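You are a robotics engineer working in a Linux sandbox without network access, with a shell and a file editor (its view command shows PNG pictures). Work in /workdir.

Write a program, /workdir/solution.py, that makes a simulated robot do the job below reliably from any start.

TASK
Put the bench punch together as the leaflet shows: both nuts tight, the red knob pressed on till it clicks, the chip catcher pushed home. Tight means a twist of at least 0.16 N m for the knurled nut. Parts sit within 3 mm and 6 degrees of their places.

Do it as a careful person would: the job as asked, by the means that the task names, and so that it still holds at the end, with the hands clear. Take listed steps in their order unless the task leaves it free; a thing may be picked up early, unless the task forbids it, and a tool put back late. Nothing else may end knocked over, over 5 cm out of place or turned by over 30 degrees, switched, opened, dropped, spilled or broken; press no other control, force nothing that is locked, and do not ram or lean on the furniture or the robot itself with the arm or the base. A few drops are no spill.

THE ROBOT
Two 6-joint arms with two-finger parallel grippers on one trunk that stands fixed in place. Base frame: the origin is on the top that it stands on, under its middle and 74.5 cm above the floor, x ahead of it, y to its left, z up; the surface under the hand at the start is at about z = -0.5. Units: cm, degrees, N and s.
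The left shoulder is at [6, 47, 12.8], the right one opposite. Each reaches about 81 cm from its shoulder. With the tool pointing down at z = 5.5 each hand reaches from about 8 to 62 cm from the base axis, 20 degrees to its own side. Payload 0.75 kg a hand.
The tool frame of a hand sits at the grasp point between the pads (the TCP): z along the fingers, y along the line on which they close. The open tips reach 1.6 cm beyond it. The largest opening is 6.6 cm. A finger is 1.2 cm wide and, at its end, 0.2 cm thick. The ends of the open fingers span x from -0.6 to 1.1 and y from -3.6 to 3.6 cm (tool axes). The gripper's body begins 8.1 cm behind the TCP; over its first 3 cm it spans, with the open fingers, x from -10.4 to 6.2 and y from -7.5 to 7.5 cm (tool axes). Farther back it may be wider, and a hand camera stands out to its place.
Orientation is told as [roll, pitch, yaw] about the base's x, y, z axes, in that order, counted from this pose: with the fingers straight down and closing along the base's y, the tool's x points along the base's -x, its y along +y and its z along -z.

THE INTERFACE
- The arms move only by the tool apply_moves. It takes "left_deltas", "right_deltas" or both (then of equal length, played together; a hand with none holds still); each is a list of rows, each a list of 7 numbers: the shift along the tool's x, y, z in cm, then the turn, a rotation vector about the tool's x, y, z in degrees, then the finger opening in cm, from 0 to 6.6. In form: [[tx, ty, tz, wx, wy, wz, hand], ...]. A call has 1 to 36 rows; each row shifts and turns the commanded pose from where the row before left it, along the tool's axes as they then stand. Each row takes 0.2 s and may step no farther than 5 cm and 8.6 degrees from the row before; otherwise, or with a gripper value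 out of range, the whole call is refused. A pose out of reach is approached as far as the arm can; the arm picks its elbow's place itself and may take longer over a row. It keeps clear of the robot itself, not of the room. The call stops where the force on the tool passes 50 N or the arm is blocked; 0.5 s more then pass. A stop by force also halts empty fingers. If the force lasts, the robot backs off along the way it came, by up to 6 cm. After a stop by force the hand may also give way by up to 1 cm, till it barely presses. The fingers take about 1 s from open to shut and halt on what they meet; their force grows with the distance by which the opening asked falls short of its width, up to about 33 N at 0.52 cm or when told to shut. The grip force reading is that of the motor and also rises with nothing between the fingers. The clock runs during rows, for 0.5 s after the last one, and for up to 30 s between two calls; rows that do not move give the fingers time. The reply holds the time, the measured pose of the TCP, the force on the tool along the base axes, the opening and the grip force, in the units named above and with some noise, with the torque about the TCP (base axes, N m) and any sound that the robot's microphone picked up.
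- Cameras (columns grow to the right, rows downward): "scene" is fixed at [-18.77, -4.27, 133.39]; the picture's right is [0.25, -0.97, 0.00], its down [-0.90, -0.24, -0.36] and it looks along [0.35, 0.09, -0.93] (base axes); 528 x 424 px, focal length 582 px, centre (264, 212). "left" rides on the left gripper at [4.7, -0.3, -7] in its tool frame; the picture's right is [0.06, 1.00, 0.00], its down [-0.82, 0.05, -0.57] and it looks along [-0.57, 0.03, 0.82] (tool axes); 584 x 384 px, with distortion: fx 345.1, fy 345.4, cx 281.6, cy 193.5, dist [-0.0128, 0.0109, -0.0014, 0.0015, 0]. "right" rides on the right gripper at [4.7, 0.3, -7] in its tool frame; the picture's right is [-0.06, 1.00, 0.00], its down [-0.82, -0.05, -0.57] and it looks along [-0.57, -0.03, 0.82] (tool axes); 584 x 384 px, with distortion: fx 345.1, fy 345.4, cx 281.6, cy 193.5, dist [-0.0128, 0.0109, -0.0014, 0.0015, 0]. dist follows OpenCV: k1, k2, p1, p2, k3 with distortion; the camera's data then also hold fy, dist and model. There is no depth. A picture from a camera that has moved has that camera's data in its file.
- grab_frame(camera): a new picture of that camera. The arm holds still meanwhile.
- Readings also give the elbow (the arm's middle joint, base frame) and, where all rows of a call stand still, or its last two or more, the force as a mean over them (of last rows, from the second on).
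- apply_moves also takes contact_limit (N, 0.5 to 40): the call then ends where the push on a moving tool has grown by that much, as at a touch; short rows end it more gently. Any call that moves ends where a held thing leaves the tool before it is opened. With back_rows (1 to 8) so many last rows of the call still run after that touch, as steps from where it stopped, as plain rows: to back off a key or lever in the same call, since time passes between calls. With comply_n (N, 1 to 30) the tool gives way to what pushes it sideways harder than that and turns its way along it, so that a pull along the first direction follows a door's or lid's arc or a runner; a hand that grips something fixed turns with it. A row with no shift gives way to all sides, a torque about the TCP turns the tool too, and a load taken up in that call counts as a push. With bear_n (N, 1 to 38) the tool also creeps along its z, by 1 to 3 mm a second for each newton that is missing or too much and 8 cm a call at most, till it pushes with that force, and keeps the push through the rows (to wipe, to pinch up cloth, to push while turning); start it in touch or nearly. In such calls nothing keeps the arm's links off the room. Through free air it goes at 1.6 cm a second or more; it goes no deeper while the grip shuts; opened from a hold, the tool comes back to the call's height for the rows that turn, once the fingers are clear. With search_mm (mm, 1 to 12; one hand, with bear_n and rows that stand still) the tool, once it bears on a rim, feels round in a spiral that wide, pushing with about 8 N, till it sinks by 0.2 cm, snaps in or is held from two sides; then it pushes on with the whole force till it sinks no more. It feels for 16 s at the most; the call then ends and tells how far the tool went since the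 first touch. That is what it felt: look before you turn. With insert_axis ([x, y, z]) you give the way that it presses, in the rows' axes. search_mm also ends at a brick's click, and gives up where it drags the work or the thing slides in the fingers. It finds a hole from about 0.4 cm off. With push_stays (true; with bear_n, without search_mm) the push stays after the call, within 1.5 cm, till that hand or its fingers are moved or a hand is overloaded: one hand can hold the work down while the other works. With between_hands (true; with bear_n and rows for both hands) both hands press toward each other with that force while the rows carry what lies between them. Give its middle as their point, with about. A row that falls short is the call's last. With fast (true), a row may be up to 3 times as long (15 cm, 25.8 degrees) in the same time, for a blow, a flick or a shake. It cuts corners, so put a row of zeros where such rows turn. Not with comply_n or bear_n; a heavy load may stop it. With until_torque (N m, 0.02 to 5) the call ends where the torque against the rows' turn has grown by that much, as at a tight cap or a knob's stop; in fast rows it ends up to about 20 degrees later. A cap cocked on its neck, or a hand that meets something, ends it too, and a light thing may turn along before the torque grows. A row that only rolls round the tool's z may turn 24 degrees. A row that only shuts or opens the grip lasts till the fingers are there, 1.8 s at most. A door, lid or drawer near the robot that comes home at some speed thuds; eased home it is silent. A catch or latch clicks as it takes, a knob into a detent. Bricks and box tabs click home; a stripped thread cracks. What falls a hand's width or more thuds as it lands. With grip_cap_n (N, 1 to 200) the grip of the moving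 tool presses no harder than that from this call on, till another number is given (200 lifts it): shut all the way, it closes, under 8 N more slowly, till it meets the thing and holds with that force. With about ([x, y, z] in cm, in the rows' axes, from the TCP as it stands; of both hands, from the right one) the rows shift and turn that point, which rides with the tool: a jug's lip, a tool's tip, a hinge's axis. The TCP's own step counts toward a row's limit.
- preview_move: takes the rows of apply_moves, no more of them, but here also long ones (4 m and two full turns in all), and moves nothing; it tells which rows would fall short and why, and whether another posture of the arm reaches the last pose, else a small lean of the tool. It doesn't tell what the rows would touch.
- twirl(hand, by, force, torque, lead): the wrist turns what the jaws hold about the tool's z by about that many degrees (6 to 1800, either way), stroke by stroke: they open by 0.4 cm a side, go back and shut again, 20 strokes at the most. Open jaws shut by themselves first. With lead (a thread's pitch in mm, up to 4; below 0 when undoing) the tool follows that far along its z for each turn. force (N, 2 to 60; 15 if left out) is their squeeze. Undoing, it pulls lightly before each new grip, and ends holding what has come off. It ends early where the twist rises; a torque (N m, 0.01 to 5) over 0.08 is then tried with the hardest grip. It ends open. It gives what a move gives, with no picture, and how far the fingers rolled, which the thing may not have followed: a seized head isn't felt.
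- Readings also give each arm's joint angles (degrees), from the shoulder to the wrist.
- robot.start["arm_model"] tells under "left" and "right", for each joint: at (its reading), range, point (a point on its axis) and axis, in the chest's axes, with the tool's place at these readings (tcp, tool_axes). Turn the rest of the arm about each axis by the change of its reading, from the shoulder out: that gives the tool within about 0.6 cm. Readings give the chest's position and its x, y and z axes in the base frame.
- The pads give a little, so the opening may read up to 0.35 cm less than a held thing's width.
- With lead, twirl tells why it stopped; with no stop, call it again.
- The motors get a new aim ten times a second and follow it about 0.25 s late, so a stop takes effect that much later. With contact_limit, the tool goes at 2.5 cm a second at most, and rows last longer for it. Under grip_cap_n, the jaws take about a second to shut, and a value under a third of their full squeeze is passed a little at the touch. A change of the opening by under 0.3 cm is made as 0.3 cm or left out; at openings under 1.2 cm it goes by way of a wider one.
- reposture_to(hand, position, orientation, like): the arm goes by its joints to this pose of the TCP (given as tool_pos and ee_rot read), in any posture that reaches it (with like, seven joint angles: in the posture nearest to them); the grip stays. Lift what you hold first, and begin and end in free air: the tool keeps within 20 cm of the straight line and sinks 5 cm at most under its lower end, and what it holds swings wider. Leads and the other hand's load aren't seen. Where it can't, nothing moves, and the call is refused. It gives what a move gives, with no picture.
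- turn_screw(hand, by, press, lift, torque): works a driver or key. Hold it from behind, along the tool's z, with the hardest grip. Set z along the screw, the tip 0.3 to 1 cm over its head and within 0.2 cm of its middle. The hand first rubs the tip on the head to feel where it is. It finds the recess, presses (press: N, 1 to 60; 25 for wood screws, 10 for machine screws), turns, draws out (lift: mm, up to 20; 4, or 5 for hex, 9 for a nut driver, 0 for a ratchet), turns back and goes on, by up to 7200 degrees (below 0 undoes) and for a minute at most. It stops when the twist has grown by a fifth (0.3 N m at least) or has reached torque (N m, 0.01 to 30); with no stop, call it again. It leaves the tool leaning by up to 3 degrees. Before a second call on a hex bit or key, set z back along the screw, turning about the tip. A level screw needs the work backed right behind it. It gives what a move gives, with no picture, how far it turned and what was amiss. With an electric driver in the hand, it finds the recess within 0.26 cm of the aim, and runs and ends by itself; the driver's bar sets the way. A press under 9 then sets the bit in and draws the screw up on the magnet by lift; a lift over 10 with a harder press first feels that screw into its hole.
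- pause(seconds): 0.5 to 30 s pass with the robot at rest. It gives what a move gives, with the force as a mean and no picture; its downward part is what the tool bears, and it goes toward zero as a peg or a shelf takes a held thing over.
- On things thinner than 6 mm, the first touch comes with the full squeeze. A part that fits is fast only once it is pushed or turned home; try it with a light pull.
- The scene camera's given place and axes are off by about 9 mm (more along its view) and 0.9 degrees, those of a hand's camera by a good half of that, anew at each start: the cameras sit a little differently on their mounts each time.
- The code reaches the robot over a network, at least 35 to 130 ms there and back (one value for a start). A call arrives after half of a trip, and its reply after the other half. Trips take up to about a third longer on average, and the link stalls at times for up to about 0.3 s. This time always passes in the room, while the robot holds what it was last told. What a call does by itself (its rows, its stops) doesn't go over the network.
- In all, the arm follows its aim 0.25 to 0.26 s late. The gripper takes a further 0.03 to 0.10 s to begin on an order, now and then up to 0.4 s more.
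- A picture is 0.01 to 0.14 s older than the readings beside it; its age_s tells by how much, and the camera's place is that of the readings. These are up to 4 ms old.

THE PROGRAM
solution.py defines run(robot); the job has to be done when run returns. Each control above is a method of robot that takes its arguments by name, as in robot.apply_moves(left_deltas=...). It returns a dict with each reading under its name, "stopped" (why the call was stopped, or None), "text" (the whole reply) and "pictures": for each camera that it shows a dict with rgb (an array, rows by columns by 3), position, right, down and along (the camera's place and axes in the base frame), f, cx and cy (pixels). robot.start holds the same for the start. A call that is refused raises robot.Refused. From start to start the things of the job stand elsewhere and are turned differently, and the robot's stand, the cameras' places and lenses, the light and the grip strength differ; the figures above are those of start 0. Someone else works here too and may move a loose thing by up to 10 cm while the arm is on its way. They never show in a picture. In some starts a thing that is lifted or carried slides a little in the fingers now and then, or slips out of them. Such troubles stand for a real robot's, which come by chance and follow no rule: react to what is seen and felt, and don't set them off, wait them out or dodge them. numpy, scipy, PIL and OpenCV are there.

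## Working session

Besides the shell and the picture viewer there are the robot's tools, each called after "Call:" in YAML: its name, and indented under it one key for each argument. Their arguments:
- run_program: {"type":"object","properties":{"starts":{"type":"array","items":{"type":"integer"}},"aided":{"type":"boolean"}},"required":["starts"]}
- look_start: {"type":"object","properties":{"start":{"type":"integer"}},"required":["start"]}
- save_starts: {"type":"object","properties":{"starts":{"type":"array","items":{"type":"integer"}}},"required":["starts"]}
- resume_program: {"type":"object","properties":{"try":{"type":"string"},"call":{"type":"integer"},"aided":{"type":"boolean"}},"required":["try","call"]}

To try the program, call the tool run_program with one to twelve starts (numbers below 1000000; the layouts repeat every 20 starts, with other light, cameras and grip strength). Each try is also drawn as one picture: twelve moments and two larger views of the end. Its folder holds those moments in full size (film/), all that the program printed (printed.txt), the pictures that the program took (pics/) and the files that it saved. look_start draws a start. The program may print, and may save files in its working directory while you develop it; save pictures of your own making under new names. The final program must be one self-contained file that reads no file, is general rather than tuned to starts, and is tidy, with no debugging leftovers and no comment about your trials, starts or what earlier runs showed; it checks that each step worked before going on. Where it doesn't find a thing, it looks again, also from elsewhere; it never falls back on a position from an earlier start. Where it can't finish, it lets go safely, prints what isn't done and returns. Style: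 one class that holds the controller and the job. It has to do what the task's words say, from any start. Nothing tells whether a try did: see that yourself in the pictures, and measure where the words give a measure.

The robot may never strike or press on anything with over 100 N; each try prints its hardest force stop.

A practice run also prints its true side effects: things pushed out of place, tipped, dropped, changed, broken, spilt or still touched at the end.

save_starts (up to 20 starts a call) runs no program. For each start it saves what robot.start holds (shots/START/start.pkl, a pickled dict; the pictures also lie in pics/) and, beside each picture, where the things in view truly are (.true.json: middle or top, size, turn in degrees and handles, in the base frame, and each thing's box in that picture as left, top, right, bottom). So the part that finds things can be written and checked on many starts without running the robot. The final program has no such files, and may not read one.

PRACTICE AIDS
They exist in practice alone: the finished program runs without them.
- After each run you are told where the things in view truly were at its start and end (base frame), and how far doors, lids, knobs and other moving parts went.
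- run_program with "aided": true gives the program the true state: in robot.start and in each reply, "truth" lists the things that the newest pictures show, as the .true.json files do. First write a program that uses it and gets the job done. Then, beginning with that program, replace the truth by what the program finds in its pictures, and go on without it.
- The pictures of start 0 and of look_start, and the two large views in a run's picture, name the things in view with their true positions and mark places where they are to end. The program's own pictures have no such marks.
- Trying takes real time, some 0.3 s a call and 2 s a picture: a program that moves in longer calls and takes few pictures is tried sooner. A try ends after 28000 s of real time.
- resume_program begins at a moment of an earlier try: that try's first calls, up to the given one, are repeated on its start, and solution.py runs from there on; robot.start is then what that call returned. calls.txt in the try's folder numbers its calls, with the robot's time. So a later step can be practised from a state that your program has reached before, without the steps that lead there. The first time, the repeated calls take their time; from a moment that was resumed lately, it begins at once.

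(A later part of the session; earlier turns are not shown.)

```bash
cd /workdir && sed -n 1,230p src/g_see.py
```

```text
    # ------------------------------------------------------------------------ looking

    def look(self, hand):
        picture = self.robot.grab_frame(camera=hand.name)["pictures"][hand.name]
        view = make_view(picture)
        view.hand, view.read = hand, inverse(hand.chain, camera_pose(picture) @ hand.told_mount)
        view.load = self.load_of(hand)
        if view.read is None:
            view.read = hand.read
        mask_fingers(view, hand.finger_mount, hand.width)
        return view

    def camera(self, view):
        """The pose of the bench in a view's camera frame."""
        if view.hand is None:
            return view.fixed
        return view.hand.mount @ inv(forward(view.hand.chain, view.read + view.hand.offsets))

    def stance(self, hand, point, lean, roll, spin):
        """An orientation of the tool at a point: leaning away from the shoulder and sideways, spun about itself."""
        return turn(EZ, heading(point - hand.chain.shoulder)) @ turn(EX, roll) @ turn(EY, 180 - lean) @ turn(EZ, spin)

    def effort(self, hand, joints):
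        return np.abs(joints - self.joints(hand)).max() / 100

    def look_at(self, hand, point, distance, cost, ignore=()):
        """Take a picture of a point from the free place with the least cost(line of sight, tool pose), if any."""
        options, lens = [], inv(hand.mount)
        for angles in itertools.product((-10, 5, 20, 35, 50), (-20, 0, 20), range(-160, 161, 20)):
            pose = self.stance(hand, point, *angles)
            pose = shift(point - apply(pose @ lens, EZ * distance)) @ pose
            joints = self.solve(hand, pose)
            if joints is not None:
                options.append((cost((pose @ lens)[:3, 2], pose) + self.effort(hand, joints), joints, pose @ lens))
        for _, joints, eye in sorted(options, key=lambda option: option[0]):
            sight_line = point + np.outer(np.arange(2.5, distance, 0.5), -eye[:3, 2])
            if (self.room_at(sight_line, ignore).min() > 0.3
                    and self.clearances(hand, [joints], hand.width, self.load_of(hand)).min() > TRAVEL_GAP
                    and self.route(hand, joints) is not None and not self.fouls_stand(hand, joints, OPEN)):
                self.travel(hand, joints)
                return [self.look(hand)]
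        return []

    def fit(self, thing, views, pose, spread, reaches=(8, 5, 3, 2, 2), pivot=None):
        """Fit a thing to the views; spread counts along the axes of the pivot, or else along the thing's own."""
        pivot, sightings = pose if pivot is None else pivot, []
        for view in views:
            camera = self.camera(view)
            view.blockers = [(other, inv(camera @ other.pose)) for other in self.things if other.pose is not None]
            if view.load:
                view.blockers.append((view.load[0], inv(view.hand.mount @ view.load[1])))
            sightings.append((view, thing, camera, inv(pivot) @ pose))
            if thing is self.base:
                sightings += [(view, rider, camera, inv(pivot) @ pose @ STEPS[rider.step].seat)
                              for rider in self.all_of("guide", "bar") if rider.step is not None]
        found = fit_pose(pivot, sightings, spread, reaches)
        found.kind, found.pose = thing.kind, found.pose @ inv(pivot) @ pose
        found.merit = found.count * (1 - 0.4 / max(found.share, 0.01)) * thing.shape.spacing * (1 + 0.4 * (thing.kind == "spring"))
        return found

    def match(self, shape, views, poses, offsets, blur, detail=70):
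        """Try each pose at all offsets; returns (score, pose at its best offset) with the best first."""
        cameras, ranking = [self.camera(view) for view in views], []
        for pose in poses:
            sums, counts = np.zeros((2, len(offsets)))
            for view, camera in zip(views, cameras):
                placed, steps = camera @ pose, offsets @ camera[:3, :3].T
                middles = apply(placed, shape.middle) + steps
                ahead = np.all(np.abs(middles[:, :2]) < middles[:, 2:] * [0.85, 0.6] + norm(shape.high - shape.middle), axis=1)
                if not ahead.any():
                    continue
                points, tangents = outline(shape, apply(inv(placed), -steps[ahead].mean(0)))
                if len(points):
                    chosen = np.linspace(0, len(points) - 1, detail).astype(int)
                    fits, seen = match_shifts(view, apply(placed, points[chosen]), tangents[chosen] @ placed[:3, :3].T,
                                              steps[ahead], blur)
                    sums[ahead] += fits
                    counts[ahead] += seen
            scores = sums / (counts + 0.5 * detail * np.sqrt(len(views)) + 1)
            ranking.append((scores.max(), shift(offsets[scores.argmax()]) @ pose))
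        return sorted(ranking, key=lambda entry: -entry[0])

    # ------------------------------------------------------------------------ calibration

    def calibrate_mount(self, hand):
        """Find where the camera really sits from the fingers in its picture."""
        fingers, view = finger_edges(hand.width), make_view(self.robot.start["pictures"][hand.name])
        told, offsets = hand.told_mount, lattice(span(1.6, 0.08), span(1.6, 0.08), span(2.4, 0.2))
        fits, _ = match_shifts(view, apply(told, fingers.shape.points[::3]),
                               fingers.shape.tangents[::3] @ told[:3, :3].T, offsets, 2.5)
        hand.mount = hand.finger_mount = fit_pose(shift(offsets[fits.argmax()]) @ told,
                                                  [(view, fingers, np.eye(4), np.eye(4))], [0.4] * 3 + [0.3] * 3).pose

    def sight(self, thing, view, guesses, reaches=(10, 6, 4, 3, 2, 2)):
        """Note where one picture shows a fixture, as a clue to the errors of the joints' readings."""
        self.sightings = [old for old in self.sightings if old.read is not view.read or old.thing is not thing]
        found = max((self.fit(thing, [view], guess, [1.5] * 3 + [4] * 3, reaches) for guess in guesses),
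                    key=lambda fit: fit.count * fit.share)
        if found.share > 0.45 and found.count > 70:
            noise = found.covariance + np.diag([0.05] * 3 + [0.15] * 3) ** 2
            self.sightings.append(Record(thing=thing, hand=view.hand, read=view.read, seen=self.camera(view) @ found.pose,
                                         whiten=inv(np.linalg.cholesky(noise))))
            if thing.pose is None:
                thing.pose = self.on_table(found.pose)

    def adjust(self):
        """Solve for the joint offsets, camera mounts, table height and fixture poses that explain all sightings."""
        fixtures = self.all_of(*FIXTURES)
        spread = np.r_[np.tile([2.0] * 6 + [0.05] * 3 + [0.3] * 3, 2), 1.0, [100.0] * 3 * len(fixtures)]
        for tolerance in (100, 30, 10, 4, 4, 4):
            strayed = np.hstack([np.r_[hand.offsets, to_twist(inv(hand.finger_mount) @ hand.mount)] for hand in self.hands]
                                + [self.table + 0.5, np.zeros(3 * len(fixtures))])
            slopes, gaps = [np.diag(1 / spread)], [-strayed / spread]
            for sighting in self.sightings:
                hand, pose = sighting.hand, sighting.thing.pose
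                *frames, tool = link_frames(hand.chain, sighting.read + hand.offsets)
                slope, arm, place = np.zeros((6, len(spread))), 12 * (hand is self.hands[1]), 25 + 3 * FIXTURES.index(sighting.thing.kind)
                for joint, (link, axis) in enumerate(zip(frames, JOINT_AXES)):
                    slope[:, arm + joint] = -adjoint(inv(pose) @ link)[:, 3 + axis]
                slope[:, arm + 6:arm + 12] = adjoint(inv(pose) @ tool)
                slope[[2, 0, 1, 5], [24, place, place + 1, place + 2]] = 1
                gap = sighting.whiten @ to_twist(inv(hand.mount @ inv(tool) @ pose) @ sighting.seen)
                sighting.error = norm(gap)
                weight = (1 + (sighting.error / tolerance) ** 2) ** -0.5
                slopes.append(weight * sighting.whiten @ slope)
                gaps.append(weight * gap)
            step = np.linalg.lstsq(np.vstack(slopes), np.hstack(gaps), rcond=None)[0]
            for hand, change in zip(self.hands, step[:24].reshape(2, 12)):
                hand.offsets, hand.mount = hand.offsets + change[:6], hand.mount @ from_twist(change[6:])
            self.table += step[24]
            for thing, (x, y, yaw) in zip(fixtures, step[25:].reshape(-1, 3)):
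                if thing.pose is not None:
                    thing.pose = thing.pose @ from_twist([x, y, step[24], 0, 0, yaw])

    def calibrate_arm(self, hand):
        """Look at the base from many sides and learn from it how far the joints are from their readings."""
        base, middle, views = self.base, np.array([28, 0, self.table]), []
        for distance, *angles in ((38, 25, 0, 150), (29, 20, 20, 100), (30, 5, 0, 40), (34, 5, -20, -20),
                                  (26, 25, 20, -80), (24, 40, -15, -150)):
            point = middle if base.pose is None else apply(base.pose, EZ * DECK_Z)
            wish = self.stance(hand, point, *np.multiply(angles, (1, -SIDES[hand.name], -SIDES[hand.name])))
            for view in self.look_at(hand, point, distance, lambda _, pose: 9 * norm((pose - wish)[:3, :3]), [base]):
                if base.pose is None:
                    poses, reach = [shift(middle) @ turn(EZ, yaw) for yaw in range(0, 360, 5)], 16
                else:
                    poses, reach = [base.pose @ turn(EZ, yaw) for yaw in span(12, 4)], 6
                ranking = self.match(base.shape, [view], poses, lattice(span(reach, 0.5), span(reach, 0.5)), 3, 200)
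                self.sight(base, view, [pose for _, pose in ranking[:reach // 2]])
                self.adjust()
                views.append(view)
        if base.pose is None:
            raise RuntimeError("the base was not found")
        for view in views:
            self.sight(base, view, [base.pose], (5, 3, 2, 2))
        self.adjust()
        log("calibrated", hand.name, hand.offsets, self.table, np.array([s.error for s in self.sightings]))  #dbg
        return views

    # ------------------------------------------------------------------------ finding things

    def floor_at(self, points):
        """The height of what lies under each point: the table, a board, the base or a flat part."""
        heights = np.full(len(points), self.table)
        for thing in self.all_of(*FIXTURES, *FLAT):
            if thing.pose is not None:
                local = apply(inv(thing.pose), np.c_[points[:, :2], heights])[:, :2]
                for box in thing.shape.boxes:
                    inside = np.all((local > box[:2, 0]) & (local < box[:2, 1]), axis=1)
                    top = local @ thing.pose[2, :2] + thing.pose[2, 2] * box[2, 1] + thing.pose[2, 3]
                    heights = np.where(inside, np.maximum(heights, top), heights)
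        return heights

    def views_of(self, point, views, most):
        """The views that show a point best: near, and with its surroundings in the picture."""
        ranking = []
        for view in views:
            local = apply(self.camera(view), point + lattice(span(1.5, 1.5), span(1.5, 1.5)))
            view.blockers = [(thing, inv(self.camera(view) @ thing.pose))
                             for thing in self.all_of("base", "leaflet") if thing.pose is not None]
            ranking.append((in_sight(view, local).mean() ** 2 / norm(local[4]), view))
        return [view for worth, view in sorted(ranking, key=lambda entry: -entry[0])[:most] if worth > 0.008]

    def warmth(self, points, views):
        """How much redder than blue the views show each point: near 1 for yellow and red, 0 for grey."""
        sums, counts = np.zeros((2, len(points)))
        for view in views:
            local, view.blockers = apply(self.camera(view), points), []
            red, _, blue = np.float32(sample(view.rgb, project(view, local))).T
            seen = in_sight(view, local)
            sums, counts = sums + seen * (red - blue) / (red + 10), counts + seen
        return sums / np.maximum(counts, 1)

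    def find_leaflet(self, views):
        """Find the leaflet that stands behind the work, so that the arms keep clear of it."""
        leaflet = self.all_of("leaflet")[0]
        poses = [turn(EZ, yaw - 90) @ turn(EX, 61) for yaw in span(30, 2)]
        offsets = lattice(np.arange(32, 66, 0.6), span(36, 0.6), [self.table + 0.4])
        best = max((self.fit(leaflet, views, pose, [0.5] * 3 + [1] * 3)
                    for _, pose in self.match(leaflet.shape, views, poses, offsets, 4, 150)[:5]), key=lambda fit: fit.merit)
        log("leaflet", best.share, best.merit, best.pose[:3, 3])  #dbg
        if best.merit > max(10, leaflet.merit):
            leaflet.pose, leaflet.merit = best.pose, best.merit

    def strange_edges(self, view, opaque):
        """For each pixel: direction and curl of the edges that no known thing explains, and whether the bench shows."""
        camera, view.blockers = self.camera(view), []
        known = [thing for thing in self.things if thing.pose is not None]
        rows, columns = np.indices(view.free.shape)[:, 2::4, 2::4]
        rays = np.c_[columns.ravel(), rows.ravel(), np.ones(rows.size)] @ inv(view.lens).T * 90
        clear = np.uint8(apply(inv(camera), unit(rays) * 46)[:, 2] < self.table)
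        for thing in [Record(kind="stand", shape=STAND, pose=np.eye(4))] + known:
            if thing.kind in ("stand", "leaflet", *opaque):
                back = inv(camera @ thing.pose)
                clear[hidden_by(thing.shape, apply(back, rays), back[:3, 3], 1.5 if thing.kind == "leaflet" else 0.35)] = 0
        free = view.free * cv2.resize(clear.reshape(rows.shape), view.free.shape[::-1])
        edges = np.float32(edge_field(view, 0)) * free[..., None]
        for thing in known:
            for pixel in visible_edges(view, thing, camera @ thing.pose)[1]:
                cv2.circle(edges, np.round(pixel).astype(int).tolist(), 5, (0, 0), -1)
        strength = norm(edges, axis=2, keepdims=True)
        spread = cv2.GaussianBlur(np.dstack([edges, strength]) * strength ** 2 / 1e4, (0, 0), 9)
        curl = spread[..., 2] - norm(spread[..., :2], axis=2)
        return np.dstack([cv2.GaussianBlur(edges, (0, 0), 5) * 12, (curl - np.median(curl)) * free, free])

    def overviews(self, views, heights, opaque=SOLID):
        """The strange edges of all views merged as if seen from far above, once for each height over the table."""
        downward = frame(np.c_[-EY, -EX, -EZ], [30, 0, 1000 + self.table])
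        lens, totals = np.array([[4000, 0, 240], [0, 4000, 128], [0, 0, 1.0]]), np.zeros((len(heights), 256, 480, 4))
        for view in views:
```

```bash
cd /workdir && sed -n 231,450p src/g_see.py
```

```text
            edges, link = self.strange_edges(view, opaque), self.camera(view) @ downward
            edges[..., :2] = edges[..., :2] @ turn(EZ, 2 * heading([link[0, 0] + link[1, 1], link[1, 0] - link[0, 1]]))[:2, :2]
            for total, height in zip(totals, heights):
                warp = view.lens @ (link[:3, :3] @ inv(lens) * (1000 - height) + np.outer(link[:3, 3], EZ))
                total += cv2.warpPerspective(edges, warp, (480, 256), flags=cv2.WARP_INVERSE_MAP)
        rows, columns = np.indices((256, 480)).reshape(2, -1)
        points = apply(downward, np.c_[columns, rows, np.ones(len(rows))] @ inv(lens).T * 1000)
        return [Record(hand=None, fixed=inv(downward), lens=lens, points=points,
                       fields={1: np.int16(np.dstack([2 * mean[..., :2] * (mean[..., 3:] > 0), np.ones((256, 480))]))},
                       density=cv2.GaussianBlur(mean[..., 2], (0, 0), 1.5).ravel())
                for mean in totals / (totals[..., 3:] + 0.7)]

    def settle_flat(self, thing, views, pose):
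        """The best fit of a board or a flat part near a pose; a part may lean on something."""
        free, views = thing.kind in FLAT, self.views_of(pose[:3, 3], views, 6)
        offsets = lattice(span(2.4, 0.3), span(1.2, 0.3), span(1.2 * free, 0.3)) @ pose[:3, :3].T
        poses = [pose @ about(thing.shape.middle, turn(EX, roll) @ turn(EY, pitch))
                 for roll in span(30 * free, 10) for pitch in span(4 * free, 4)]
        return max((self.fit(thing, views, pose, [1] * 3 + [0.2 + 6 * free] * 2 + [4])
                    for _, pose in self.match(thing.shape, views, poses, offsets, 3, 100)[:3]), key=lambda fit: fit.merit)

    def find_flat(self, thing, views):
        """Search the views for a board or a flat part, anywhere and turned any way."""
        thing.pose, top, ranking, fits = None, np.median(thing.shape.boxes[:1 + 3 * (thing.kind == "catcher"), 2, 1]), [], []
        lifts = np.array([0.0] if thing.kind in BOARDS else [0, 0.8, 1.7])
        turns = [turn(EZ, yaw) for yaw in range(0, 180 if thing.kind in ("bar", "guide") else 360, 3)]
        offsets = lattice(np.arange(8, 58, 0.7), span(56, 0.7), [self.table])
        if thing.kind in FLAT:
            offsets = offsets[(self.warmth(offsets + 2 * EZ, views) > 0.4) == (thing.kind == "bar")]
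        for lift, overview in zip(lifts, self.overviews(views, lifts + top)):
            ranking += self.match(thing.shape, [overview], turns, offsets + lift * EZ, 1, 80)
        while ranking and len(fits) < 6:
            _, pose = max(ranking, key=lambda entry: entry[0])
            ranking = [entry for entry in ranking if norm((entry[1] - pose)[:2] * [10, 0, 0, 1]) > 1.5]
            fits.append(self.settle_flat(thing, views, pose))
            fits[-1].merit *= fits[-1].pose[2, 3] > self.table - 0.4
        best = max(fits, key=lambda fit: fit.merit)
        log("flat", thing.kind, best.share, np.array([f.merit for f in fits]), best.pose[:3, 3])  #dbg
        if best.merit > 10:
            thing.pose = best.pose

    def identify(self, views, spot):
        """The best fit of any round part, lying in any way, to what the views show at a spot."""
        views, fits = self.views_of(spot, views, 4), []
        if not views:
            return None
        floors = np.unique(np.round(self.floor_at(spot + lattice(span(1.6, 0.8), span(1.6, 0.8))), 1))[:3]
        blur = 2 if norm(apply(self.camera(views[0]), spot)) > 20 else 3
        for kind, rests in RESTS.items():
            part, steps = make_thing(kind), span(1.6, 0.2) * (1.5 if kind == "knob" else 1)
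            offsets = lattice(spot[0] + steps, spot[1] + steps, floors)
            poses = [resting(part.shape, turn(EZ, 360 * i / count) @ turn(EY, tilt)) for tilt, count in rests for i in range(count)]
            for _, pose in self.match(part.shape, views, poses, offsets, blur, 48)[:4]:
                fits.append(self.fit(part, views, pose, [0.5] * 3 + [10, 10, 0.01], (6, 4, 3, 2, 2)))
        fits.sort(key=lambda fit: -fit.merit)
        dbg.fits = fits  #dbg
        return fits[0]

    def gather(self, views, opaque=SOLID):
        """Add to the known things the round parts that the views show where edges curl for no known reason."""
        tried = [np.zeros(3)]
        for _ in range(4):
            overviews = self.overviews(views, (0.8, 1.8, 3.0) if opaque is SOLID else (1.8, 4.0, 6.5), opaque)
            points, density = overviews[0].points, np.max([overview.density for overview in overviews], axis=0)
            density *= (points[:, 0] > 1) & (cdist(points, tried).min(1) > 1.3)
            for _ in range(7):
                if density.max() < 1.2 or sum(part.merit > SURE for part in self.all_of(*ROUND)) >= ROUND_PARTS:
                    return
                tried.append(points[density.argmax()])
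                found = self.identify(views, np.r_[tried[-1][:2], self.floor_at(tried[-1][None]) + 1])
                log("spot", density.max(), tried[-1][:2], found and (found.kind, round(found.merit), round(float(found.share), 2)))  #dbg
                density *= norm(points - tried[-1], axis=1) > 3.2
                if found and found.merit > SURE / 2:
                    self.note(make_thing(found.kind, found.pose, found.merit))

    def note(self, part):
        """Keep a newly seen round part in mind; of two that would fill the same room, the surer one stays."""
        core = 0.8 * part.shape.points + 0.2 * part.shape.middle
        rivals = [other for other in self.all_of(*ROUND) if other.pose is not None and other is not part
                  and distance_to(other.shape, apply(inv(other.pose) @ part.pose, core)).min() < 0]
        if all(rival.merit < part.merit for rival in rivals):
            self.forget(part, *rivals)
            self.things.append(part)

    def forget(self, *parts):
        self.things = [thing for thing in self.things if not any(thing is part for part in parts)]

    def survey(self, hand, places, facing=0):
        """Pictures from above of the places (x, y), if need be with the camera facing a given way along x."""
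        self.park(self.other(hand))
        hand.opening = OPEN
        return [view for x, y in places for view in self.look_at(
            hand, np.array([x, y, self.table]), 29, lambda sight, _: 6 * abs(sight[2] + 0.9) - 4 * facing * sight[0],
            self.all_of(*BOARDS, *SOLID))]

    def learn_bench(self):
        """Calibrate both arms and find out where everything lies."""
        views = []
        for hand in self.hands:
            self.calibrate_mount(hand)
        for hand in self.hands:
            self.park(self.other(hand))
            self.find_leaflet(self.calibrate_arm(hand))
            views += self.survey(hand, SURVEY * [1, SIDES[hand.name]])
        for view in views:
            self.sight(self.base, view, [self.base.pose])
        self.adjust()
        for kind in ("parts board", "bar", "catcher", "bar board", "guide"):
            self.find_flat(self.all_of(kind)[0], views)
        for reaches in ((10, 6, 4, 3, 2, 2), (4, 3, 2)):
            for board in self.lying(*BOARDS):
                board.pose = self.on_table(board.pose)
                for view in views:
                    self.sight(board, view, [board.pose], reaches)
            self.adjust()
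        for part in self.lying(*FLAT):
            part.pose = self.fit(part, self.views_of(part.pose[:3, 3], views, 5), part.pose, [0.5] * 3 + [3] * 3).pose
        log("bench", self.hands[0].offsets, self.hands[1].offsets, self.table, self.base.pose[:2, 3], heading(self.base.pose[:, 0]))  #dbg
        self.sightings = []
        self.gather(views)

    def lying(self, *kinds):
        """The things of these kinds that lie loose at a known place."""
        return [thing for thing in self.all_of(*kinds) if thing.pose is not None and thing.step is None]

    def on_table(self, pose):
        return shift(pose[:2, 3], self.table) @ turn(EZ, heading(pose[:3, 0]))

    def nearer_hand(self, point):
        return min(self.hands, key=lambda hand: norm(hand.chain.shoulder - point) + 0.5 * norm(self.tool(hand)[:3, 3] - point))

    def close_view(self, hand, part, views):
        """One more picture of a part from near by, from a side that the views do not show yet."""
        sights = [inv(self.camera(view))[:3, 2] for view in views]
        self.park(self.other(hand))
        hand.opening = OPEN
        return self.look_at(hand, middle_of(part), 24 if part.kind in FLAT else 15, lambda sight, _: (
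            3 * abs(sight[2] + 0.75) + 5 * sum(max(0, sight @ other - 0.7) for other in sights)), [part])

    def inspect(self, part):
        """Look at a loose part until it is plain what it is and how it lies; False if it is not there."""
        spot, pose, kind, views, found = middle_of(part), part.pose, part.kind, [], None
        for count in range(1, 5):
            views += self.close_view(self.nearer_hand(spot), part, views)
            if count > 1:
                part.pose = None
                if kind in FLAT:
                    turned = [pose @ about(1.135 * EY, turn(EZ, 180))] * (kind == "catcher")
                    found = max((self.settle_flat(part, views, guess) for guess in [pose] + turned), key=lambda fit: fit.merit)
                else:
                    found = self.identify(views, spot)
                part.pose = pose
                if found and (found.merit > 11 or found.merit < count):
                    break
        log("inspect", kind, len(views), *((found.kind, found.share, found.merit, "tilt", angle_between(found.pose[:3, 2], EZ), found.pose[:3, 3], (found.pose - pose)[:3, 3]) if found else ()))  #dbg
        if not found or found.merit < 7:
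            self.lose(part, spot)
            return False
        part.kind, part.shape, part.pose, part.merit = found.kind, SHAPES[found.kind], found.pose, SURE + 2 * found.merit
        if kind in ROUND:
            self.note(part)
        return part.kind == kind

    def lose(self, part, spot):
        self.last_seen[part.kind], part.pose, part.step = spot, None, None
        if part.kind in ROUND:
            self.forget(part)

    def missing(self, kind):
        """How many of the parts of a kind that are still to be fitted lie at no known place."""
        return sum(STEPS[number].kind == kind for number in self.open_steps()) - len(self.lying(kind))

    def comb(self, kind, views):
        """Search the views for a missing part, and take a closer look at doubtful things."""
        if kind in FLAT:
            return self.find_flat(self.all_of(kind)[0], views)
        for opaque in (SOLID, ROUND):
            if self.missing(kind) > 0:
                self.gather(views, opaque)
                self.clear_doubts(kind)

    def clear_doubts(self, kind):
        for part in self.lying(*ROUND):
            if kind in ROUND and part.merit <= SURE and self.missing(kind) > 0:
                self.inspect(part)

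    def search(self, kind):
        """Look for a missing part: around where it was last seen, among the doubtful things, then everywhere."""
        spot = self.last_seen.pop(kind, None)
        if spot is not None and self.missing(kind) > 0:
            self.comb(kind, self.survey(self.nearer_hand(spot), spot[:2] + [(0, 0), (-7, -7), (-7, 7), (7, 7), (7, -7)]))
        if not self.lying(kind):
            self.clear_doubts(kind)
        for facing in (1, -1):
            if not self.lying(kind):
                self.comb(kind, [view for hand in self.hands
                                 for view in self.survey(hand, WIDE_SURVEY * [1, SIDES[hand.name]], facing)])
        if not self.lying(kind):
            raise RuntimeError("no %s was found" % kind)

    def track_base(self, views, reach=1.5):
        """Follow the base, which slides easily; returns its pose as these views show it."""
        base, steps = self.base, span(reach, 0.08 + reach / 40)
        poses = [base.pose @ turn(EZ, yaw) for yaw in span(4 * reach, 1.5 + reach / 6)]
        guesses = [pose for _, pose in self.match(base.shape, views, poses, lattice(steps, steps), 3, 400)[:2]]
        stayed, *moved = [self.fit(base, views, guess, [0.15, 0.15, 0.06, 0.3, 0.3, 0.5]) for guess in [base.pose] + guesses]
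        found = max(moved + [stayed], key=lambda fit: max(1.15 * fit.merit + 3, 11) if fit is stayed else fit.merit)
        log("  base", found.share, found.count, found is stayed, to_twist(inv(base.pose) @ found.pose))  #dbg
        if found.merit < -6:
            raise RuntimeError("the base is not where it was")
        if found.merit < 2:
            return base.pose
        base.pose = self.on_table(found.pose)
        for thing in self.things:
            if thing.step is not None:
                thing.pose = base.pose @ STEPS[thing.step].seat
        return found.pose
```

```bash
cd /workdir && cat src/h_hand.py
```

```text
    # ------------------------------------------------------------------------ planning grips

    def grips_for(self, part):
        """The ways in which either hand can hold a part, with what it costs to move it and to fit it so."""
        pitches = {*span(140 if part.kind in ROUND else 40, 10), *span(7.5 * (part.kind == "nut"), 2.5)}
        for hand, (point, width, spins), pitch in itertools.product(self.hands, HOLDS[part.kind], sorted(pitches)):
            twirls = part.kind == "nut" and abs(pitch) <= 10
            spheres = gripper_spheres(width + LEEWAY, inv(hand.mount)[:3, 3])
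            usual = point == HOLDS[part.kind][0][0]
            handling = REGRIP / 2 + 0.6 * (not usual) + norm(hand.chain.shoulder - part.pose[:3, 3]) / 200
            fitting = twirls * (pitch / 2) ** 2 if usual and (twirls or part.kind != "nut") else np.inf
            for spin in spins:
                pose = shift(PADS * [not twirls, 1, 1]) @ turn(EY, 180 + pitch) @ turn(EZ, spin) @ inv(shift(point))
                if (distance_to(part.shape, apply(inv(pose), spheres[:, :3])) - spheres[:, 3]).min() > 0.2:
                    blind = part.kind == "catcher" and pose[0, 1] > 0
                    yield Record(hand=hand, pose=pose, width=width, handling=handling, fitting=fitting + 1.5 * blind)

    def posture_cost(self, hand, tool):
        joints = self.solve(hand, tool) if tool[2, 2] < -0.58 else None
        if joints is None:
            return np.inf
        return (0.1 + (angle_between(tool[:3, 2], -EZ) / 40) ** 2 + 3 * tool[2, 1] ** 2 + 0.3 * (joints[5] / 170) ** 2
                + sum(np.abs(joints - old).max() < 12 for old in hand.tried))

    def hold_cost(self, part, grip, tool, away):
        """How cramped it is to hold a part with the tool at a pose and to shift it by away; infinite if impossible."""
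        hand = grip.hand
        path = [self.solve(hand, pose) for pose in (tool, tool @ shift(0, 0, -1.5), tool @ shift(0, 0, -3),
                                                    shift(away / 2) @ tool, shift(away) @ tool)]
        if any(joints is None for joints in path):
            return np.inf
        room = np.minimum(self.clearances(hand, path, grip.width + LEEWAY, ignore=[part]).min(0),
                          self.clearances(hand, path[:1], grip.width, ignore=[part])[0])
        wanted = 0.4 + 0.07 * (1.5 - gripper_spheres(grip.width, inv(hand.mount)[:3, 3])[:, 2])
        margin = min((room[:len(wanted)] / wanted).min(), room[len(wanted):].min() / 2, 1)
        stretch = max(0, 55 - min(joints[2] for joints in path)) / 20
        if margin < 0 or self.fouls_stand(hand, path[0], grip.width + LEEWAY):
            return np.inf
        return 4 * (1 - margin) ** 2 + stretch ** 2 + 20 * max(0, stretch - 1)

    def handiest(self, part, options, away):
        """Of some ways (grip, tool pose) to hold a part, the one with the easiest posture and the most room."""
        best = (np.inf, None)
        for cost, grip, tool in sorted(((self.posture_cost(grip.hand, tool), grip, tool) for grip, tool in options),
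                                       key=lambda option: option[0]):
            if cost < best[0]:
                best = min(best, (cost + self.hold_cost(part, grip, tool, away), (grip, tool)), key=lambda option: option[0])
        if best[1] is None:
            raise RuntimeError("there is no room for the hand at the %s" % part.kind)
        return best[1]

    def best_turned(self, hand, poses, away):
        """Of some poses for the held part, turned in any way that leaves it looking the same, the handiest."""
        grip = Record(hand=hand, width=hand.girth)
        tools = [tool for pose in poses for tool in pose @ SYMMETRIES[hand.held.kind] @ inv(hand.grip)]
        return self.handiest(hand.held, [(grip, tool) for tool in tools], away)[1] @ hand.grip

    def free_places(self, part):
        """Poses on bare spots of the table where a part can be set down, to be taken anew or by the other hand."""
        grid = lattice(np.arange(9, 44, 2), span(34, 2), [self.table])
        attitudes = [turn(EZ, yaw) @ turn(EY, 90 * (part.kind in ROUND)) for yaw in range(0, 360, 30)]
        for attitude in attitudes + [np.eye(4)] * (part.kind != "pin"):
            rest = resting(part.shape, attitude)
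            points = apply(rest, part.shape.points[::len(part.shape.points) // 24])
            room = self.room_at((grid[:, None] + points).reshape(-1, 3), [part]).reshape(len(grid), -1).min(1)
            for y in (-22, -6, 6, 22):
                worth = np.minimum(room, 5) - 0.3 * norm(grid[:, :2] - [15, y], axis=1) - 100 * (room < 1.6)
                yield shift(grid[worth.argmax()]) @ rest

    def way_out(self, step):
        """From the deepest place to which a part has to be led back to where it is first offered up."""
        return self.base.pose[:3, :3] @ (step.entry * [1, 1.1, 1] - step.short) + 1.8 * EZ

    def plan(self, part, step):
        """The first move of the easiest series that takes a part to its step's place or, with no step, to a bare spot.

        Poses of the part and grips are the nodes of a graph. Its links are first priced by posture alone, and are
        checked for room only when they lie on the best way.
        """
        grips, links = list(self.grips_for(part)), {}
        poses = [part.pose, *self.free_places(part)] + ([self.base.pose @ shift(step.short) @ step.seat] if step else [])
        for (i, pose), (j, grip) in itertools.product(enumerate(poses), enumerate(grips, len(poses))):
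            final = bool(step) and pose is poses[-1]
            extra, away = (grip.fitting, self.way_out(step)) if final else (grip.handling, LIFT)
            options = [Record(cost=extra + self.posture_cost(grip.hand, tool), tool=tool, grip=grip, away=away, final=final,
                              checked=False) for tool in pose @ SYMMETRIES[part.kind] @ inv(grip.pose) if tool[2, 2] < -0.58]
            if options:
                links[i, j] = sorted(options, key=lambda option: option.cost)
        costs = np.full((len(poses) + len(grips),) * 2, np.inf)
        for link, options in links.items():
            costs[link] = options[0].cost
        while True:
            totals, before = dijkstra(costs, directed=False, indices=0, return_predecessors=True)
            nodes = [len(poses) - 1 if step else 1 + totals[1:len(poses)].argmin()]
            if np.isinf(totals[nodes[0]]):
                return None
            while nodes[0]:
                nodes.insert(0, before[nodes[0]])
            way = [(min(pair), max(pair)) for pair in zip(nodes, nodes[1:])]
            link = next((link for link in way[-1:] + way if not links[link][0].checked), None)
            if link is None:
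                take, put = links[way[0]][0], links[way[1]][0]
                log("plan", part.kind, totals[nodes[-1]] - REGRIP / 2, *["%s%d:%.1f" % (links[l][0].grip.hand.name[0], angle_between(links[l][0].tool[:3, 2], -EZ), links[l][0].cost) for l in way], put.tool[:2, 3])  #dbg
                return Record(cost=totals[nodes[-1]], grip=take.grip, tool=take.tool, goal=put.tool @ put.grip.pose, final=put.final)
            option = links[link][0]
            option.cost, option.checked = option.cost + self.hold_cost(part, option.grip, option.tool, option.away), True
            links[link].sort(key=lambda option: option.cost)
            costs[link] = links[link][0].cost

    # ------------------------------------------------------------------------ handling

    def grasp(self, part, grip, tool):
        hand = grip.hand
        hand.tried.append(self.reach(hand, tool))
        hand.girth, hand.opening = grip.width, grip.width + LEEWAY
        self.park(self.other(hand))
        self.travel(hand, self.reach(hand, tool @ shift(0, 0, -3)))
        found = self.fit(part, [self.look(hand)], part.pose, [0.2, 0.2, 0.02, 0.2, 0.2, 0.1 if part.kind in ROUND else 1],
                         (10, 6, 4, 2, 2), tool @ shift(PADS))
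        log("  before grip", found.share, found.count, to_twist(inv(tool) @ found.pose @ inv(part.pose) @ tool))  #dbg
        if found.share < 0.3:
            raise RuntimeError("the %s is no longer where it was seen" % part.kind)
        tool = found.pose @ inv(part.pose) @ tool
        self.sneak(hand, tool, -1.5 * tool[:3, 2])
        self.set_opening(hand, 0)
        log("  gripped", part.kind, hand.width, hand.girth)  #dbg
        hand.held, hand.grip, part.pose = part, inv(self.tool(hand)) @ tool @ grip.pose, None
        if not self.has_hold(hand):
            self.let_go(hand)
            raise RuntimeError("the fingers missed the %s" % part.kind)
        return hand

    def pick(self, part, move):
        hand = self.grasp(part, move.grip, move.tool)
        self.glide(hand, shift(LIFT) @ self.tool(hand), 0.4)
        self.check_grip(hand, self.look(hand))

    def has_hold(self, hand):
        return -0.5 < hand.width - hand.girth < 0.2

    def check_grip(self, hand, view):
        """See how the part sits between the fingers."""
        part, tool = hand.held, inv(self.camera(view)) @ hand.mount
        if not self.has_hold(hand):
            raise RuntimeError("the %s has slipped" % part.kind)
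        poses = [tool @ about(PADS, turn(EY, pitch)) @ hand.grip for pitch in span(24, 4)]
        offsets = lattice(span(0.8, 0.08), span(0.16, 0.08), span(0.9, 0.1)) @ tool[:3, :3].T
        guesses = [tool @ hand.grip] + [pose for _, pose in self.match(part.shape, [view], poses, offsets, 3, 150)[:2]]
        stayed, *slid = [self.fit(part, [view], guess, [0.2, 0.1, 0.1, 1.5, 5, 1], (10, 6, 4, 2, 2), tool @ shift(PADS))
                         for guess in guesses]
        trust = 0.2 if part.kind in ("spring", "catcher") else 0.07
        found = max(slid + [stayed], key=lambda fit: fit.share * (fit.count > 0.7 * stayed.count) + trust * (fit is stayed))
        log("  in hand", part.kind, found.share, found.count, found is stayed, to_twist(inv(tool @ shift(PADS)) @ found.pose @ inv(hand.grip) @ shift(PADS)))  #dbg
        if found.share > 0.3:
            hand.grip = inv(tool) @ found.pose

    def let_go(self, hand):
        part, hand.held, hand.bound_for = hand.held, None, []
        part.pose = self.tool(hand) @ hand.grip
        self.set_opening(hand, hand.girth + LEEWAY)
        self.glide(hand, self.tool(hand) @ shift(0, 0, -3), 0.5)

    def carry(self, hand, pose):
        self.travel(hand, self.reach(hand, pose @ inv(hand.grip)))

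    def put_down(self, hand, pose):
        self.carry(hand, shift(0, 0, 2.5) @ pose)
        self.check_grip(hand, self.look(hand))
        self.glide(hand, shift(0, 0, 0.6) @ pose @ inv(hand.grip), 0.4)
        self.glide(hand, shift(0, 0, -0.15) @ pose @ inv(hand.grip), 0.1, touching=True)
        self.let_go(hand)

    def set_aside(self, part):
        move = self.inspect(part) and self.plan(part, None)
        if move:
            self.pick(part, move)
            self.put_down(move.grip.hand, move.goal)
        return bool(move)

    def fetch(self, step):
        """Get a part into a hand that can fit it, setting it down and taking it anew if need be."""
        part = None
        for _ in range(10):
            if part is None:
                self.search(step.kind)
                part = min(self.lying(step.kind), key=lambda loose: (
                    norm(middle_of(loose) - self.base.pose[:3, 3]) / 10 - loose.pose[2, 2] + 5 * (loose.merit <= SURE)))
            if not self.inspect(part):
                part = None
                continue
            move = self.plan(part, step)
            if move is None:
                neighbours = [other for other in self.lying(*ROUND, *FLAT) if other is not part]
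                neighbours.sort(key=lambda other: distance_to(other.shape, apply(inv(other.pose), [middle_of(part)]))[0])
                if not any(self.set_aside(other) for other in neighbours[:2]):
                    break
                continue
            self.pick(part, move)
            if move.final:
                return move.grip.hand
            self.put_down(move.grip.hand, move.goal)
        raise RuntimeError("no way was found to hold the %s" % step.kind)
```

```bash
cd /workdir && cat src/i_job.py
```

```text
    # ------------------------------------------------------------------------ fitting parts

    def gauge(self, hand, seat):
        """Look at the held part and the base together; returns the part's place as this arm finds it here."""
        view = self.look(hand)
        self.check_grip(hand, view)
        view.load = self.load_of(hand)
        return self.track_base([view]) @ seat

    def gaps(self, hand, place):
        """Where the spots that have to fit are, seen from where they belong."""
        spots = np.outer(PAIR, EX) * POST_X if hand.held.kind in ("guide", "bar") else np.zeros((1, 3))
        return apply(inv(place) @ self.tool(hand) @ hand.grip, spots) - spots

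    def height(self, hand, place):
        return self.gaps(hand, place)[:, 2].max()

    def lower(self, hand, place, height, pace=0.08):
        """Take the held part straight down to a height over its place, or until something stops it."""
        drop = self.gaps(hand, place)[:, 2].mean() - height
        self.glide(hand, shift(-drop * place[:3, 2]) @ self.tool(hand), pace, touching=True)
        log("  down", height, self.gaps(hand, place))  #dbg

    def mate(self, hand, seat, entry):
        """Offer the held part up to its hole or post, a little differently each time, until it sinks in."""
        kind = hand.held.kind
        depth, hover = {"nut": (0.2, 1.8), "pin": (0.5, 3.6)}.get(kind, (0.4, 1.8))
        self.carry(hand, self.base.pose @ seat @ shift(0, 0, entry + hover))
        place = self.gauge(hand, seat)
        if kind == "pin":
            self.sneak(hand, place @ shift(0, 0, entry + 2.4) @ inv(hand.grip), 0.6 * EZ)
            self.lower(hand, place, entry + 1.2)
        for attempt in range(12):
            aside = turn(EZ, 137 * attempt)[:3, 0] * 0.03 * np.sqrt(attempt)
            self.sneak(hand, place @ shift(aside + (entry + 0.4) * EZ) @ inv(hand.grip), (0.6 if kind == "pin" else 1.0) * EZ)
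            log("  hover", attempt, self.gaps(hand, place) - entry * EZ)  #dbg
            self.lower(hand, place, entry - 0.8)
            if entry - depth - 0.1 < self.height(hand, place) < entry:
                self.lower(hand, place, entry - 1.2, 0.2)
            place = self.gauge(hand, seat)
            log("  seen", self.gaps(hand, place) - entry * EZ, dbg.truth(self, kind))  #dbg
            if self.height(hand, place) < entry - depth:
                return place
            self.glide(hand, shift(0, 0, 0.9) @ self.tool(hand), 0.3)
        raise RuntimeError("the %s would not go in" % kind)

    def slide_down(self, hand, seat, place):
        """Take a part that has entered down to its place; where it binds, ease it back and set it level."""
        for attempt in range(16):
            height = self.height(hand, place)
            if height < 0.3:
                return
            self.glide(hand, place @ shift(0, 0, max(height - 1.2, -0.35)) @ inv(hand.grip), 0.2, touching=True)
            log("  slide", self.gaps(hand, place))  #dbg
            if self.height(hand, place) > max(0.3, height - 0.4):
                place = self.gauge(hand, seat)
                log("  bound", self.gaps(hand, place), to_twist(inv(place) @ self.tool(hand) @ hand.grip), dbg.truth(self, hand.held.kind))  #dbg
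                if self.height(hand, place) > 0.3:
                    rock = turn(turn(EZ, 137 * attempt)[:3, 0] * [1, hand.held.kind in ROUND, 0], 1.5)
                    self.glide(hand, place @ shift(0, 0, self.height(hand, place) + 0.3) @ rock @ inv(hand.grip), 0.1, touching=True)
                    place = self.gauge(hand, seat)
        raise RuntimeError("the %s sticks" % hand.held.kind)

    def set_spring(self, hand, seat, entry):
        self.carry(hand, self.base.pose @ shift(0, 0, entry + 1.8) @ seat)
        place = self.gauge(hand, seat)
        for _ in range(3):
            self.sneak(hand, shift(0, 0, entry + 0.35) @ place @ inv(hand.grip), EZ)
            if norm(self.gaps(hand, place)[0, :2]) < 0.07:
                break
        self.glide(hand, shift(0, 0, -0.25) @ place @ inv(hand.grip), 0.08, touching=True)
        log("  down", self.gaps(hand, place)[0])  #dbg

    def tighten(self, hand, twist):
        """Turn on by small steps; True once the nut stands the given twist."""
        self.bear(hand, -8 * EZ)
        for _ in range(9):
            self.roll(hand, hand.aim[5] + 0.8, 1)
            log("  twist", -self.tool(hand)[:3, 2] @ self.reply[hand.name + "_moment"], hand.aim[5], hand.read[5])  #dbg
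            if -self.tool(hand)[:3, 2] @ self.reply[hand.name + "_moment"] > twist + WRIST_FRICTION:
                return True
        return False

    def screw_down(self, hand, place):
        """Turn the nut down stroke by stroke until it stands well over the twist asked for, as far as the pads allow."""
        nut, twist = self.tool(hand) @ hand.grip, 2.2 * TIGHT
        for _ in range(15):
            self.bear(hand, -5 * EZ)
            stuck = not self.roll(hand, 160, 9, until_torque=0.12)
            tight = stuck and self.tighten(hand, twist)
            self.bear(hand, 0 * EZ)
            hand.grip = inv(self.tool(hand)) @ nut
            self.check_grip(hand, self.look(hand))
            log("  stroke", self.gaps(hand, place), dbg.truth(self, "nut"))  #dbg
            if tight and self.height(hand, place) < 0.45:
                return
            nut, twist = self.tool(hand) @ hand.grip, max(twist - 0.3 * TIGHT * stuck, 1.3 * TIGHT)
            self.set_opening(hand, hand.girth + 1.6)
            self.roll(hand, -168, 23)
            upright = swing(self.tool(hand)[:3, 2], -EZ) @ self.tool(hand)
            error = apply(upright, PADS * [0.1, 1, 1]) - apply(nut, 0.9 * EZ)
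            log("  back", error, self.tool(hand)[:3, 2] @ self.reply[hand.name + "_moment"])  #dbg
            if norm(error * [1, 1, 0.5]) > 0.15:
                self.sneak(hand, shift(-error) @ upright, 0.6 * EZ)
            self.set_opening(hand, 0)
            hand.grip = inv(self.tool(hand)) @ nut
            if not self.has_hold(hand):
                break
        raise RuntimeError("the nut did not come tight")

    def draw_near(self, step):
        """Draw one end of the base a little nearer if no arm reaches over a step's place with its fingers straight down."""
        def spare(pose):
            return max(hand.chain.upper + hand.chain.fore
                       - norm(apply(pose @ step.seat, (5 + hand.chain.hand) * EZ) - hand.chain.shoulder) for hand in self.hands)

        def cost(pose):
            return (np.abs(to_twist(inv(self.home) @ pose) / [4, 4, 1, 1, 1, 25]) ** 3).sum() + max(0, 2.5 - spare(pose)) ** 2 / 8

        base, end = self.base, step.seat[0, 3]
        own, feet = [base] + [thing for thing in self.things if thing.step is not None], base.shape.points[::8]
        for _ in range(2):
            if spare(base.pose) > 1.2:
                return
            goals = sorted((base.pose @ shift(x, 0, 0) @ about(-0.8 * end * EX, turn(EZ, yaw))
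                            for x in span(3.5, 0.5) for yaw in span(20, 1)), key=cost)
            goal = min(goals[:40], key=lambda pose: cost(pose) - min(self.room_at(apply(pose, feet), own).min(), 0.5))
            grips = [grip for grip in self.grips_for(base) if apply(inv(grip.pose), PADS)[0] * end > 0]
            hand = self.grasp(base, *self.handiest(base, [(grip, base.pose @ inv(grip.pose)) for grip in grips],
                                                   apply(goal - base.pose, end * EX)))
            log("draw", spare(goal), to_twist(inv(self.home) @ goal), hand.name)  #dbg
            for _ in range(2):
                self.glide(hand, goal @ inv(hand.grip), 0.15, touching=True,
                           force=2 * unit(apply(goal - self.tool(hand) @ hand.grip, end * EX) * [1, 1, 0]))
            self.bear(hand, 0 * EZ)
            self.let_go(hand)
            self.track_base(self.survey(hand, [base.pose[:2, 3]]), 4)
            log("drawn", spare(base.pose), to_twist(inv(self.home) @ base.pose))  #dbg

    def touch(self, thing, hands, points):
        """Set the shut fingertips of one of the hands down on the handiest of some points of a thing."""
        stances = itertools.product(hands, apply(thing.pose, points), range(0, 36, 7), span(12, 12), span(150, 30))
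        options = [(Record(hand=hand, width=0), shift(point) @ self.stance(hand, point, *angles) @ shift(-TIPS))
                   for hand, point, *angles in stances]
        grip, tool = self.handiest(None, [(grip, shift(0, 0, 0.6) @ tool) for grip, tool in options], 2 * EZ)
        hand = grip.hand
        hand.tried.append(self.reach(hand, tool))
        self.set_opening(hand, 0)
        self.travel(hand, self.reach(hand, shift(0, 0, 2) @ tool))
        self.sneak(hand, tool, EZ)
        self.glide(hand, shift(0, 0, -1) @ tool, 0.15, touching=True)
        return hand

    def lift_off(self, hand):
        self.bear(hand, 0 * EZ)
        self.glide(hand, shift(0, 0, 2.6) @ self.tool(hand), 0.3)

    def press_knob(self, knob):
        """Press on the knob, harder and harder, until it clicks."""
        hand = self.nearer_hand(middle_of(knob))
        self.park(self.other(hand))
        self.touch(knob, [hand], [knob.shape.high[2] * EZ])
        for force in (10, 18, 24, 28, 32, 36, 40):
            if not self.clicked():
                self.bear(hand, -force * EZ)
        self.lift_off(hand)
        if not self.clicked():
            raise RuntimeError("the knob did not click")

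    def clicked(self):
        return "snap" in self.heard or "click" in self.heard

    def drive(self, hand, pose, way, most):
        """Take the held part one way to a pose in short steps; where it sticks, push ever harder, up to most N."""
        tool = pose @ inv(hand.grip)
        force, short = 0, (tool - self.tool(hand))[:3, 3] @ way
        while short > 0.3 and force <= most:
            self.glide(hand, shift(-max(short - 0.9, 0) * way) @ tool, 0.2, touching=True, force=force * way)
            before, short = short, (tool - self.tool(hand))[:3, 3] @ way
            log("  drive", force, short, (self.tool(hand) - tool)[:3, 3] + short * way, np.array(self.reply[hand.name + "_wrist_force"]), self.tool(self.other(hand))[:3, 3])  #dbg
            force += 3 * (short > before - 0.3)
        if force:
            self.bear(hand, 0 * way)

    def slide_in(self, hand, seat, step, entered):
        """Push the catcher into its tight slot as far as this grip allows, while the other hand holds the base down.

        It comes with its far end dipped, so that this end keeps to the slot's floor.
        """
        dipped = shift(step.entry) @ about(hand.held.shape.high[1] * EY, turn(EX, -5))
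        if not entered:
            self.carry(hand, self.base.pose @ seat @ shift(0, -0.8, 1.6) @ dipped)
        place, grip = self.gauge(hand, seat), Record(hand=hand, width=hand.girth)
        way = place[:3, 1]
        goal = next((pose for pose in (place @ shift(0, 1.5, 0), place @ shift(step.short / 2))
                     if self.hold_cost(None, grip, shift(-1.5 * way) @ pose @ inv(hand.grip), -way) < 2.5), place @ shift(step.short))
        hand.bound_for = [self.reach(hand, goal @ inv(hand.grip))]
        helper = self.touch(self.base, [self.other(hand)], [(x, 4.1, DECK_Z) for x in span(10.5, 3.5)])
        self.bear(helper, -25 * EZ)
        for attempt in range(4):
            if attempt or not entered:
                self.sneak(hand, place @ shift(0, -0.5, 0.8) @ dipped @ inv(hand.grip), 0.7 * EZ)
                for ahead, up in ((0.6, 0.7), (0.8, -0.3 - 0.1 * attempt)):
                    self.glide(hand, place @ shift(0, ahead, up) @ dipped @ inv(hand.grip), 0.15, touching=True)
                self.drive(hand, place @ shift(0, 2.4, -0.5) @ dipped, way, 3)
            self.drive(hand, goal, way, 21)
            log("  slid", to_twist(inv(place) @ self.tool(hand) @ hand.grip), self.look(hand) and dbg.truth(self, "catcher"))  #dbg
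            if self.gaps(hand, place)[0, 1] > step.entry[1] + 3.2:
                break
            self.drive(hand, place @ shift(step.entry - 0.8 * EY), -way, 21)
            self.glide(hand, shift(0, 0, 2) @ self.tool(hand), 0.3, touching=True)
            place = self.gauge(hand, seat)
        self.lift_off(helper)
        if not self.has_entered("catcher", self.tool(hand) @ hand.grip, step):
            raise RuntimeError("the catcher would not go in")

    # ------------------------------------------------------------------------ the job

    def has_entered(self, kind, pose, step):
        """Whether a part at a pose is caught on the posts or in the slot that lead to a step's place."""
        local, way = inv(self.base.pose @ step.seat) @ pose, unit(step.entry)
        along = local[:3, 3] @ way
        return (kind == step.kind and local[2, 2] > 0.97 and norm(local[:3, 3] - along * way) < 0.6
                and along < norm(step.entry) - {"guide": 0.4, "bar": 0.4, "nut": 0.15, "knob": 0.4, "catcher": 1.5}.get(kind, np.inf))

    def confirm(self, part, step):
        """Look whether a part that was let go sits at its place; if not, note where it is on the way there."""
        hand, views = self.nearer_hand(middle_of(part)), []
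        for _ in range(3):
            views += self.close_view(hand, part, views)
            if len(views) > 1:
                place = self.track_base(views, 3) @ step.seat
                found = self.trace(part, place, step.entry, views)
                off = norm(apply(found.pose - place, part.shape.middle))
                log("confirm", part.kind, found.share, found.merit, off, to_twist(inv(place) @ found.pose), dbg.truth(self, part.kind))  #dbg
                if found.share > 0.45 and off < 0.3 and angle_between(found.pose[:3, 2], place[:3, 2]) < 6:
                    part.pose = self.base.pose @ step.seat
                    return True
        if len(views) > 1 and found.merit > 4:
            part.pose, part.step = found.pose, None
        else:
            self.lose(part, middle_of(part))
        return False

    def trace(self, part, place, entry, views):
        """The best fit of a part at its place or anywhere along the way there."""
        offsets = np.outer(np.linspace(-0.2, 1.1, 60), entry)[:, None] + lattice(span(0.3, 0.15), span(0.3, 0.15))
        poses = [place @ turn(EX, roll) @ turn(EY, pitch) for roll in span(6, 6) for pitch in span(4, 4)]
        guesses = [pose for _, pose in self.match(part.shape, views, poses, offsets.reshape(-1, 3) @ place[:3, :3].T, 3)[:4]]
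        seated, *others = [self.fit(part, views, pose, [0.2] * 3 + [5, 5, 2 if part.kind in FLAT else 0.01])
                           for pose in [place] + guesses]
        log("  trace", *["%.0f:%.1f" % (fit.merit, norm(apply(fit.pose - place, part.shape.middle))) for fit in [seated] + others])  #dbg
        return max([seated] + others, key=lambda fit: 1.25 * fit.merit + 2 if fit is seated else fit.merit)

    def insert(self, step, entered):
        """Bring a part to a step's place and let it go there; one that has already entered is taken as it sits."""
        if entered:
            options = [(grip, tool) for grip in self.grips_for(entered) if grip.fitting < 2
                       for tool in entered.pose @ SYMMETRIES[step.kind] @ inv(grip.pose)]
            hand = self.grasp(entered, *self.handiest(entered, options, (self.base.pose @ step.seat - entered.pose)[:3, 3]))
            pose = min(self.base.pose @ step.seat @ SYMMETRIES[step.kind], key=lambda pose: norm(pose - self.tool(hand) @ hand.grip))
        else:
            hand = self.fetch(step)
            pose = self.best_turned(hand, [self.base.pose @ step.seat @ shift(step.short)], self.way_out(step)) @ shift(-step.short)
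            self.heard = ""
        part, seat, entry = hand.held, inv(self.base.pose) @ pose, norm(step.entry)
        if step.kind == "spring":
            self.set_spring(hand, seat, entry)
        elif step.kind == "catcher":
            self.slide_in(hand, seat, step, entered)
        else:
            place = self.gauge(hand, seat) if entered else self.mate(hand, seat, entry)
            if step.kind == "nut":
                self.screw_down(hand, place)
            else:
                self.slide_down(hand, seat, place)
        self.let_go(hand)
        return part

    def do_step(self, number):
        step = STEPS[number]
        part = next((part for part in self.lying(step.kind) if self.has_entered(part.kind, part.pose, step)), None)
        if step.kind == "nut" and not part:
            self.draw_near(step)
        if not part or step.kind != "knob":
            part = self.insert(step, part)
        if step.kind == "knob":
            self.press_knob(part)
        if not self.confirm(part, step):
            raise RuntimeError("the %s does not sit right" % step.kind)
        part.step = number
        for hand in self.hands:
            hand.tried = []
        log("DONE", number, step.kind)  #dbg

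    def free_hands(self, step):
        """Get both hands empty and clear: a part that has entered stays, any other is laid on the table."""
        for hand in self.hands:
            part = hand.held
            if part and hand.width < hand.girth / 3:
                hand.held = None
                self.lose(part, self.tool(hand)[:3, 3])
            elif part and (part is self.base or self.has_entered(part.kind, self.tool(hand) @ hand.grip, step)):
                self.let_go(hand)
            if self.clearances(hand, [self.joints(hand)], hand.width, self.load_of(hand)).min() < 1:
                self.glide(hand, shift(LIFT) @ self.tool(hand), 0.4)
            if hand.held:
                self.put_down(hand, self.best_turned(hand, self.free_places(part), LIFT))

    def take_stock(self, step):
        """After a mishap, make sure of the base, of a part that may have fallen into place, and of bare springs."""
        self.track_base(self.survey(self.nearer_hand(self.base.pose[:3, 3]), [self.base.pose[:2, 3]]), 12)
        place = self.base.pose @ step.seat
        if step.kind in self.last_seen and norm((self.last_seen[step.kind] - place[:3, 3])[:2]) < 3 + norm(step.entry[:2]):
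            part = make_thing(step.kind, merit=2 * SURE) if step.kind in ROUND else self.all_of(step.kind)[0]
            self.forget(part)
            self.things.append(part)
            part.pose = place @ shift(step.entry)
            self.confirm(part, step)
        for spring in self.all_of("spring"):
            if spring.step is not None and spring.step + len(PAIR) in self.open_steps():
                self.confirm(spring, STEPS[spring.step])

    def open_steps(self):
        return [number for number in range(len(STEPS)) if all(thing.step != number for thing in self.things)]

    def work(self):
        """Take the leaflet's steps in order; a step that goes wrong is begun anew, a few times."""
        failures, mishap = [0] * len(STEPS), None
        while self.open_steps() and max(failures) < TRIES:
            try:
                if mishap:
                    self.free_hands(mishap)
                    self.take_stock(mishap)
                    mishap = None
                self.do_step(self.open_steps()[0])
            except self.troubles as trouble:
                log("TROUBLE", self.open_steps()[0], trouble if type(trouble) is RuntimeError else dbg.trace())  #dbg
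                mishap, self.cause = STEPS[self.open_steps()[0]], trouble
                failures[self.open_steps()[0]] += 1

    def assemble(self):
        try:
            self.learn_bench()
            self.home = self.base.pose
            self.work()
            if self.open_steps():
                self.free_hands(STEPS[self.open_steps()[0]])
            for hand in self.hands:
                self.park(hand)
        except self.troubles as trouble:
            log("GAVE UP", dbg.trace())  #dbg
            self.cause = trouble
        if self.open_steps():
            print("Stopped, as %s. Not fitted: %s." % (self.cause, ", ".join(STEPS[number].kind for number in self.open_steps())))
        else:
            print("The bench punch is together.")


def run(robot):
    PunchAssembler(robot).assemble()
```

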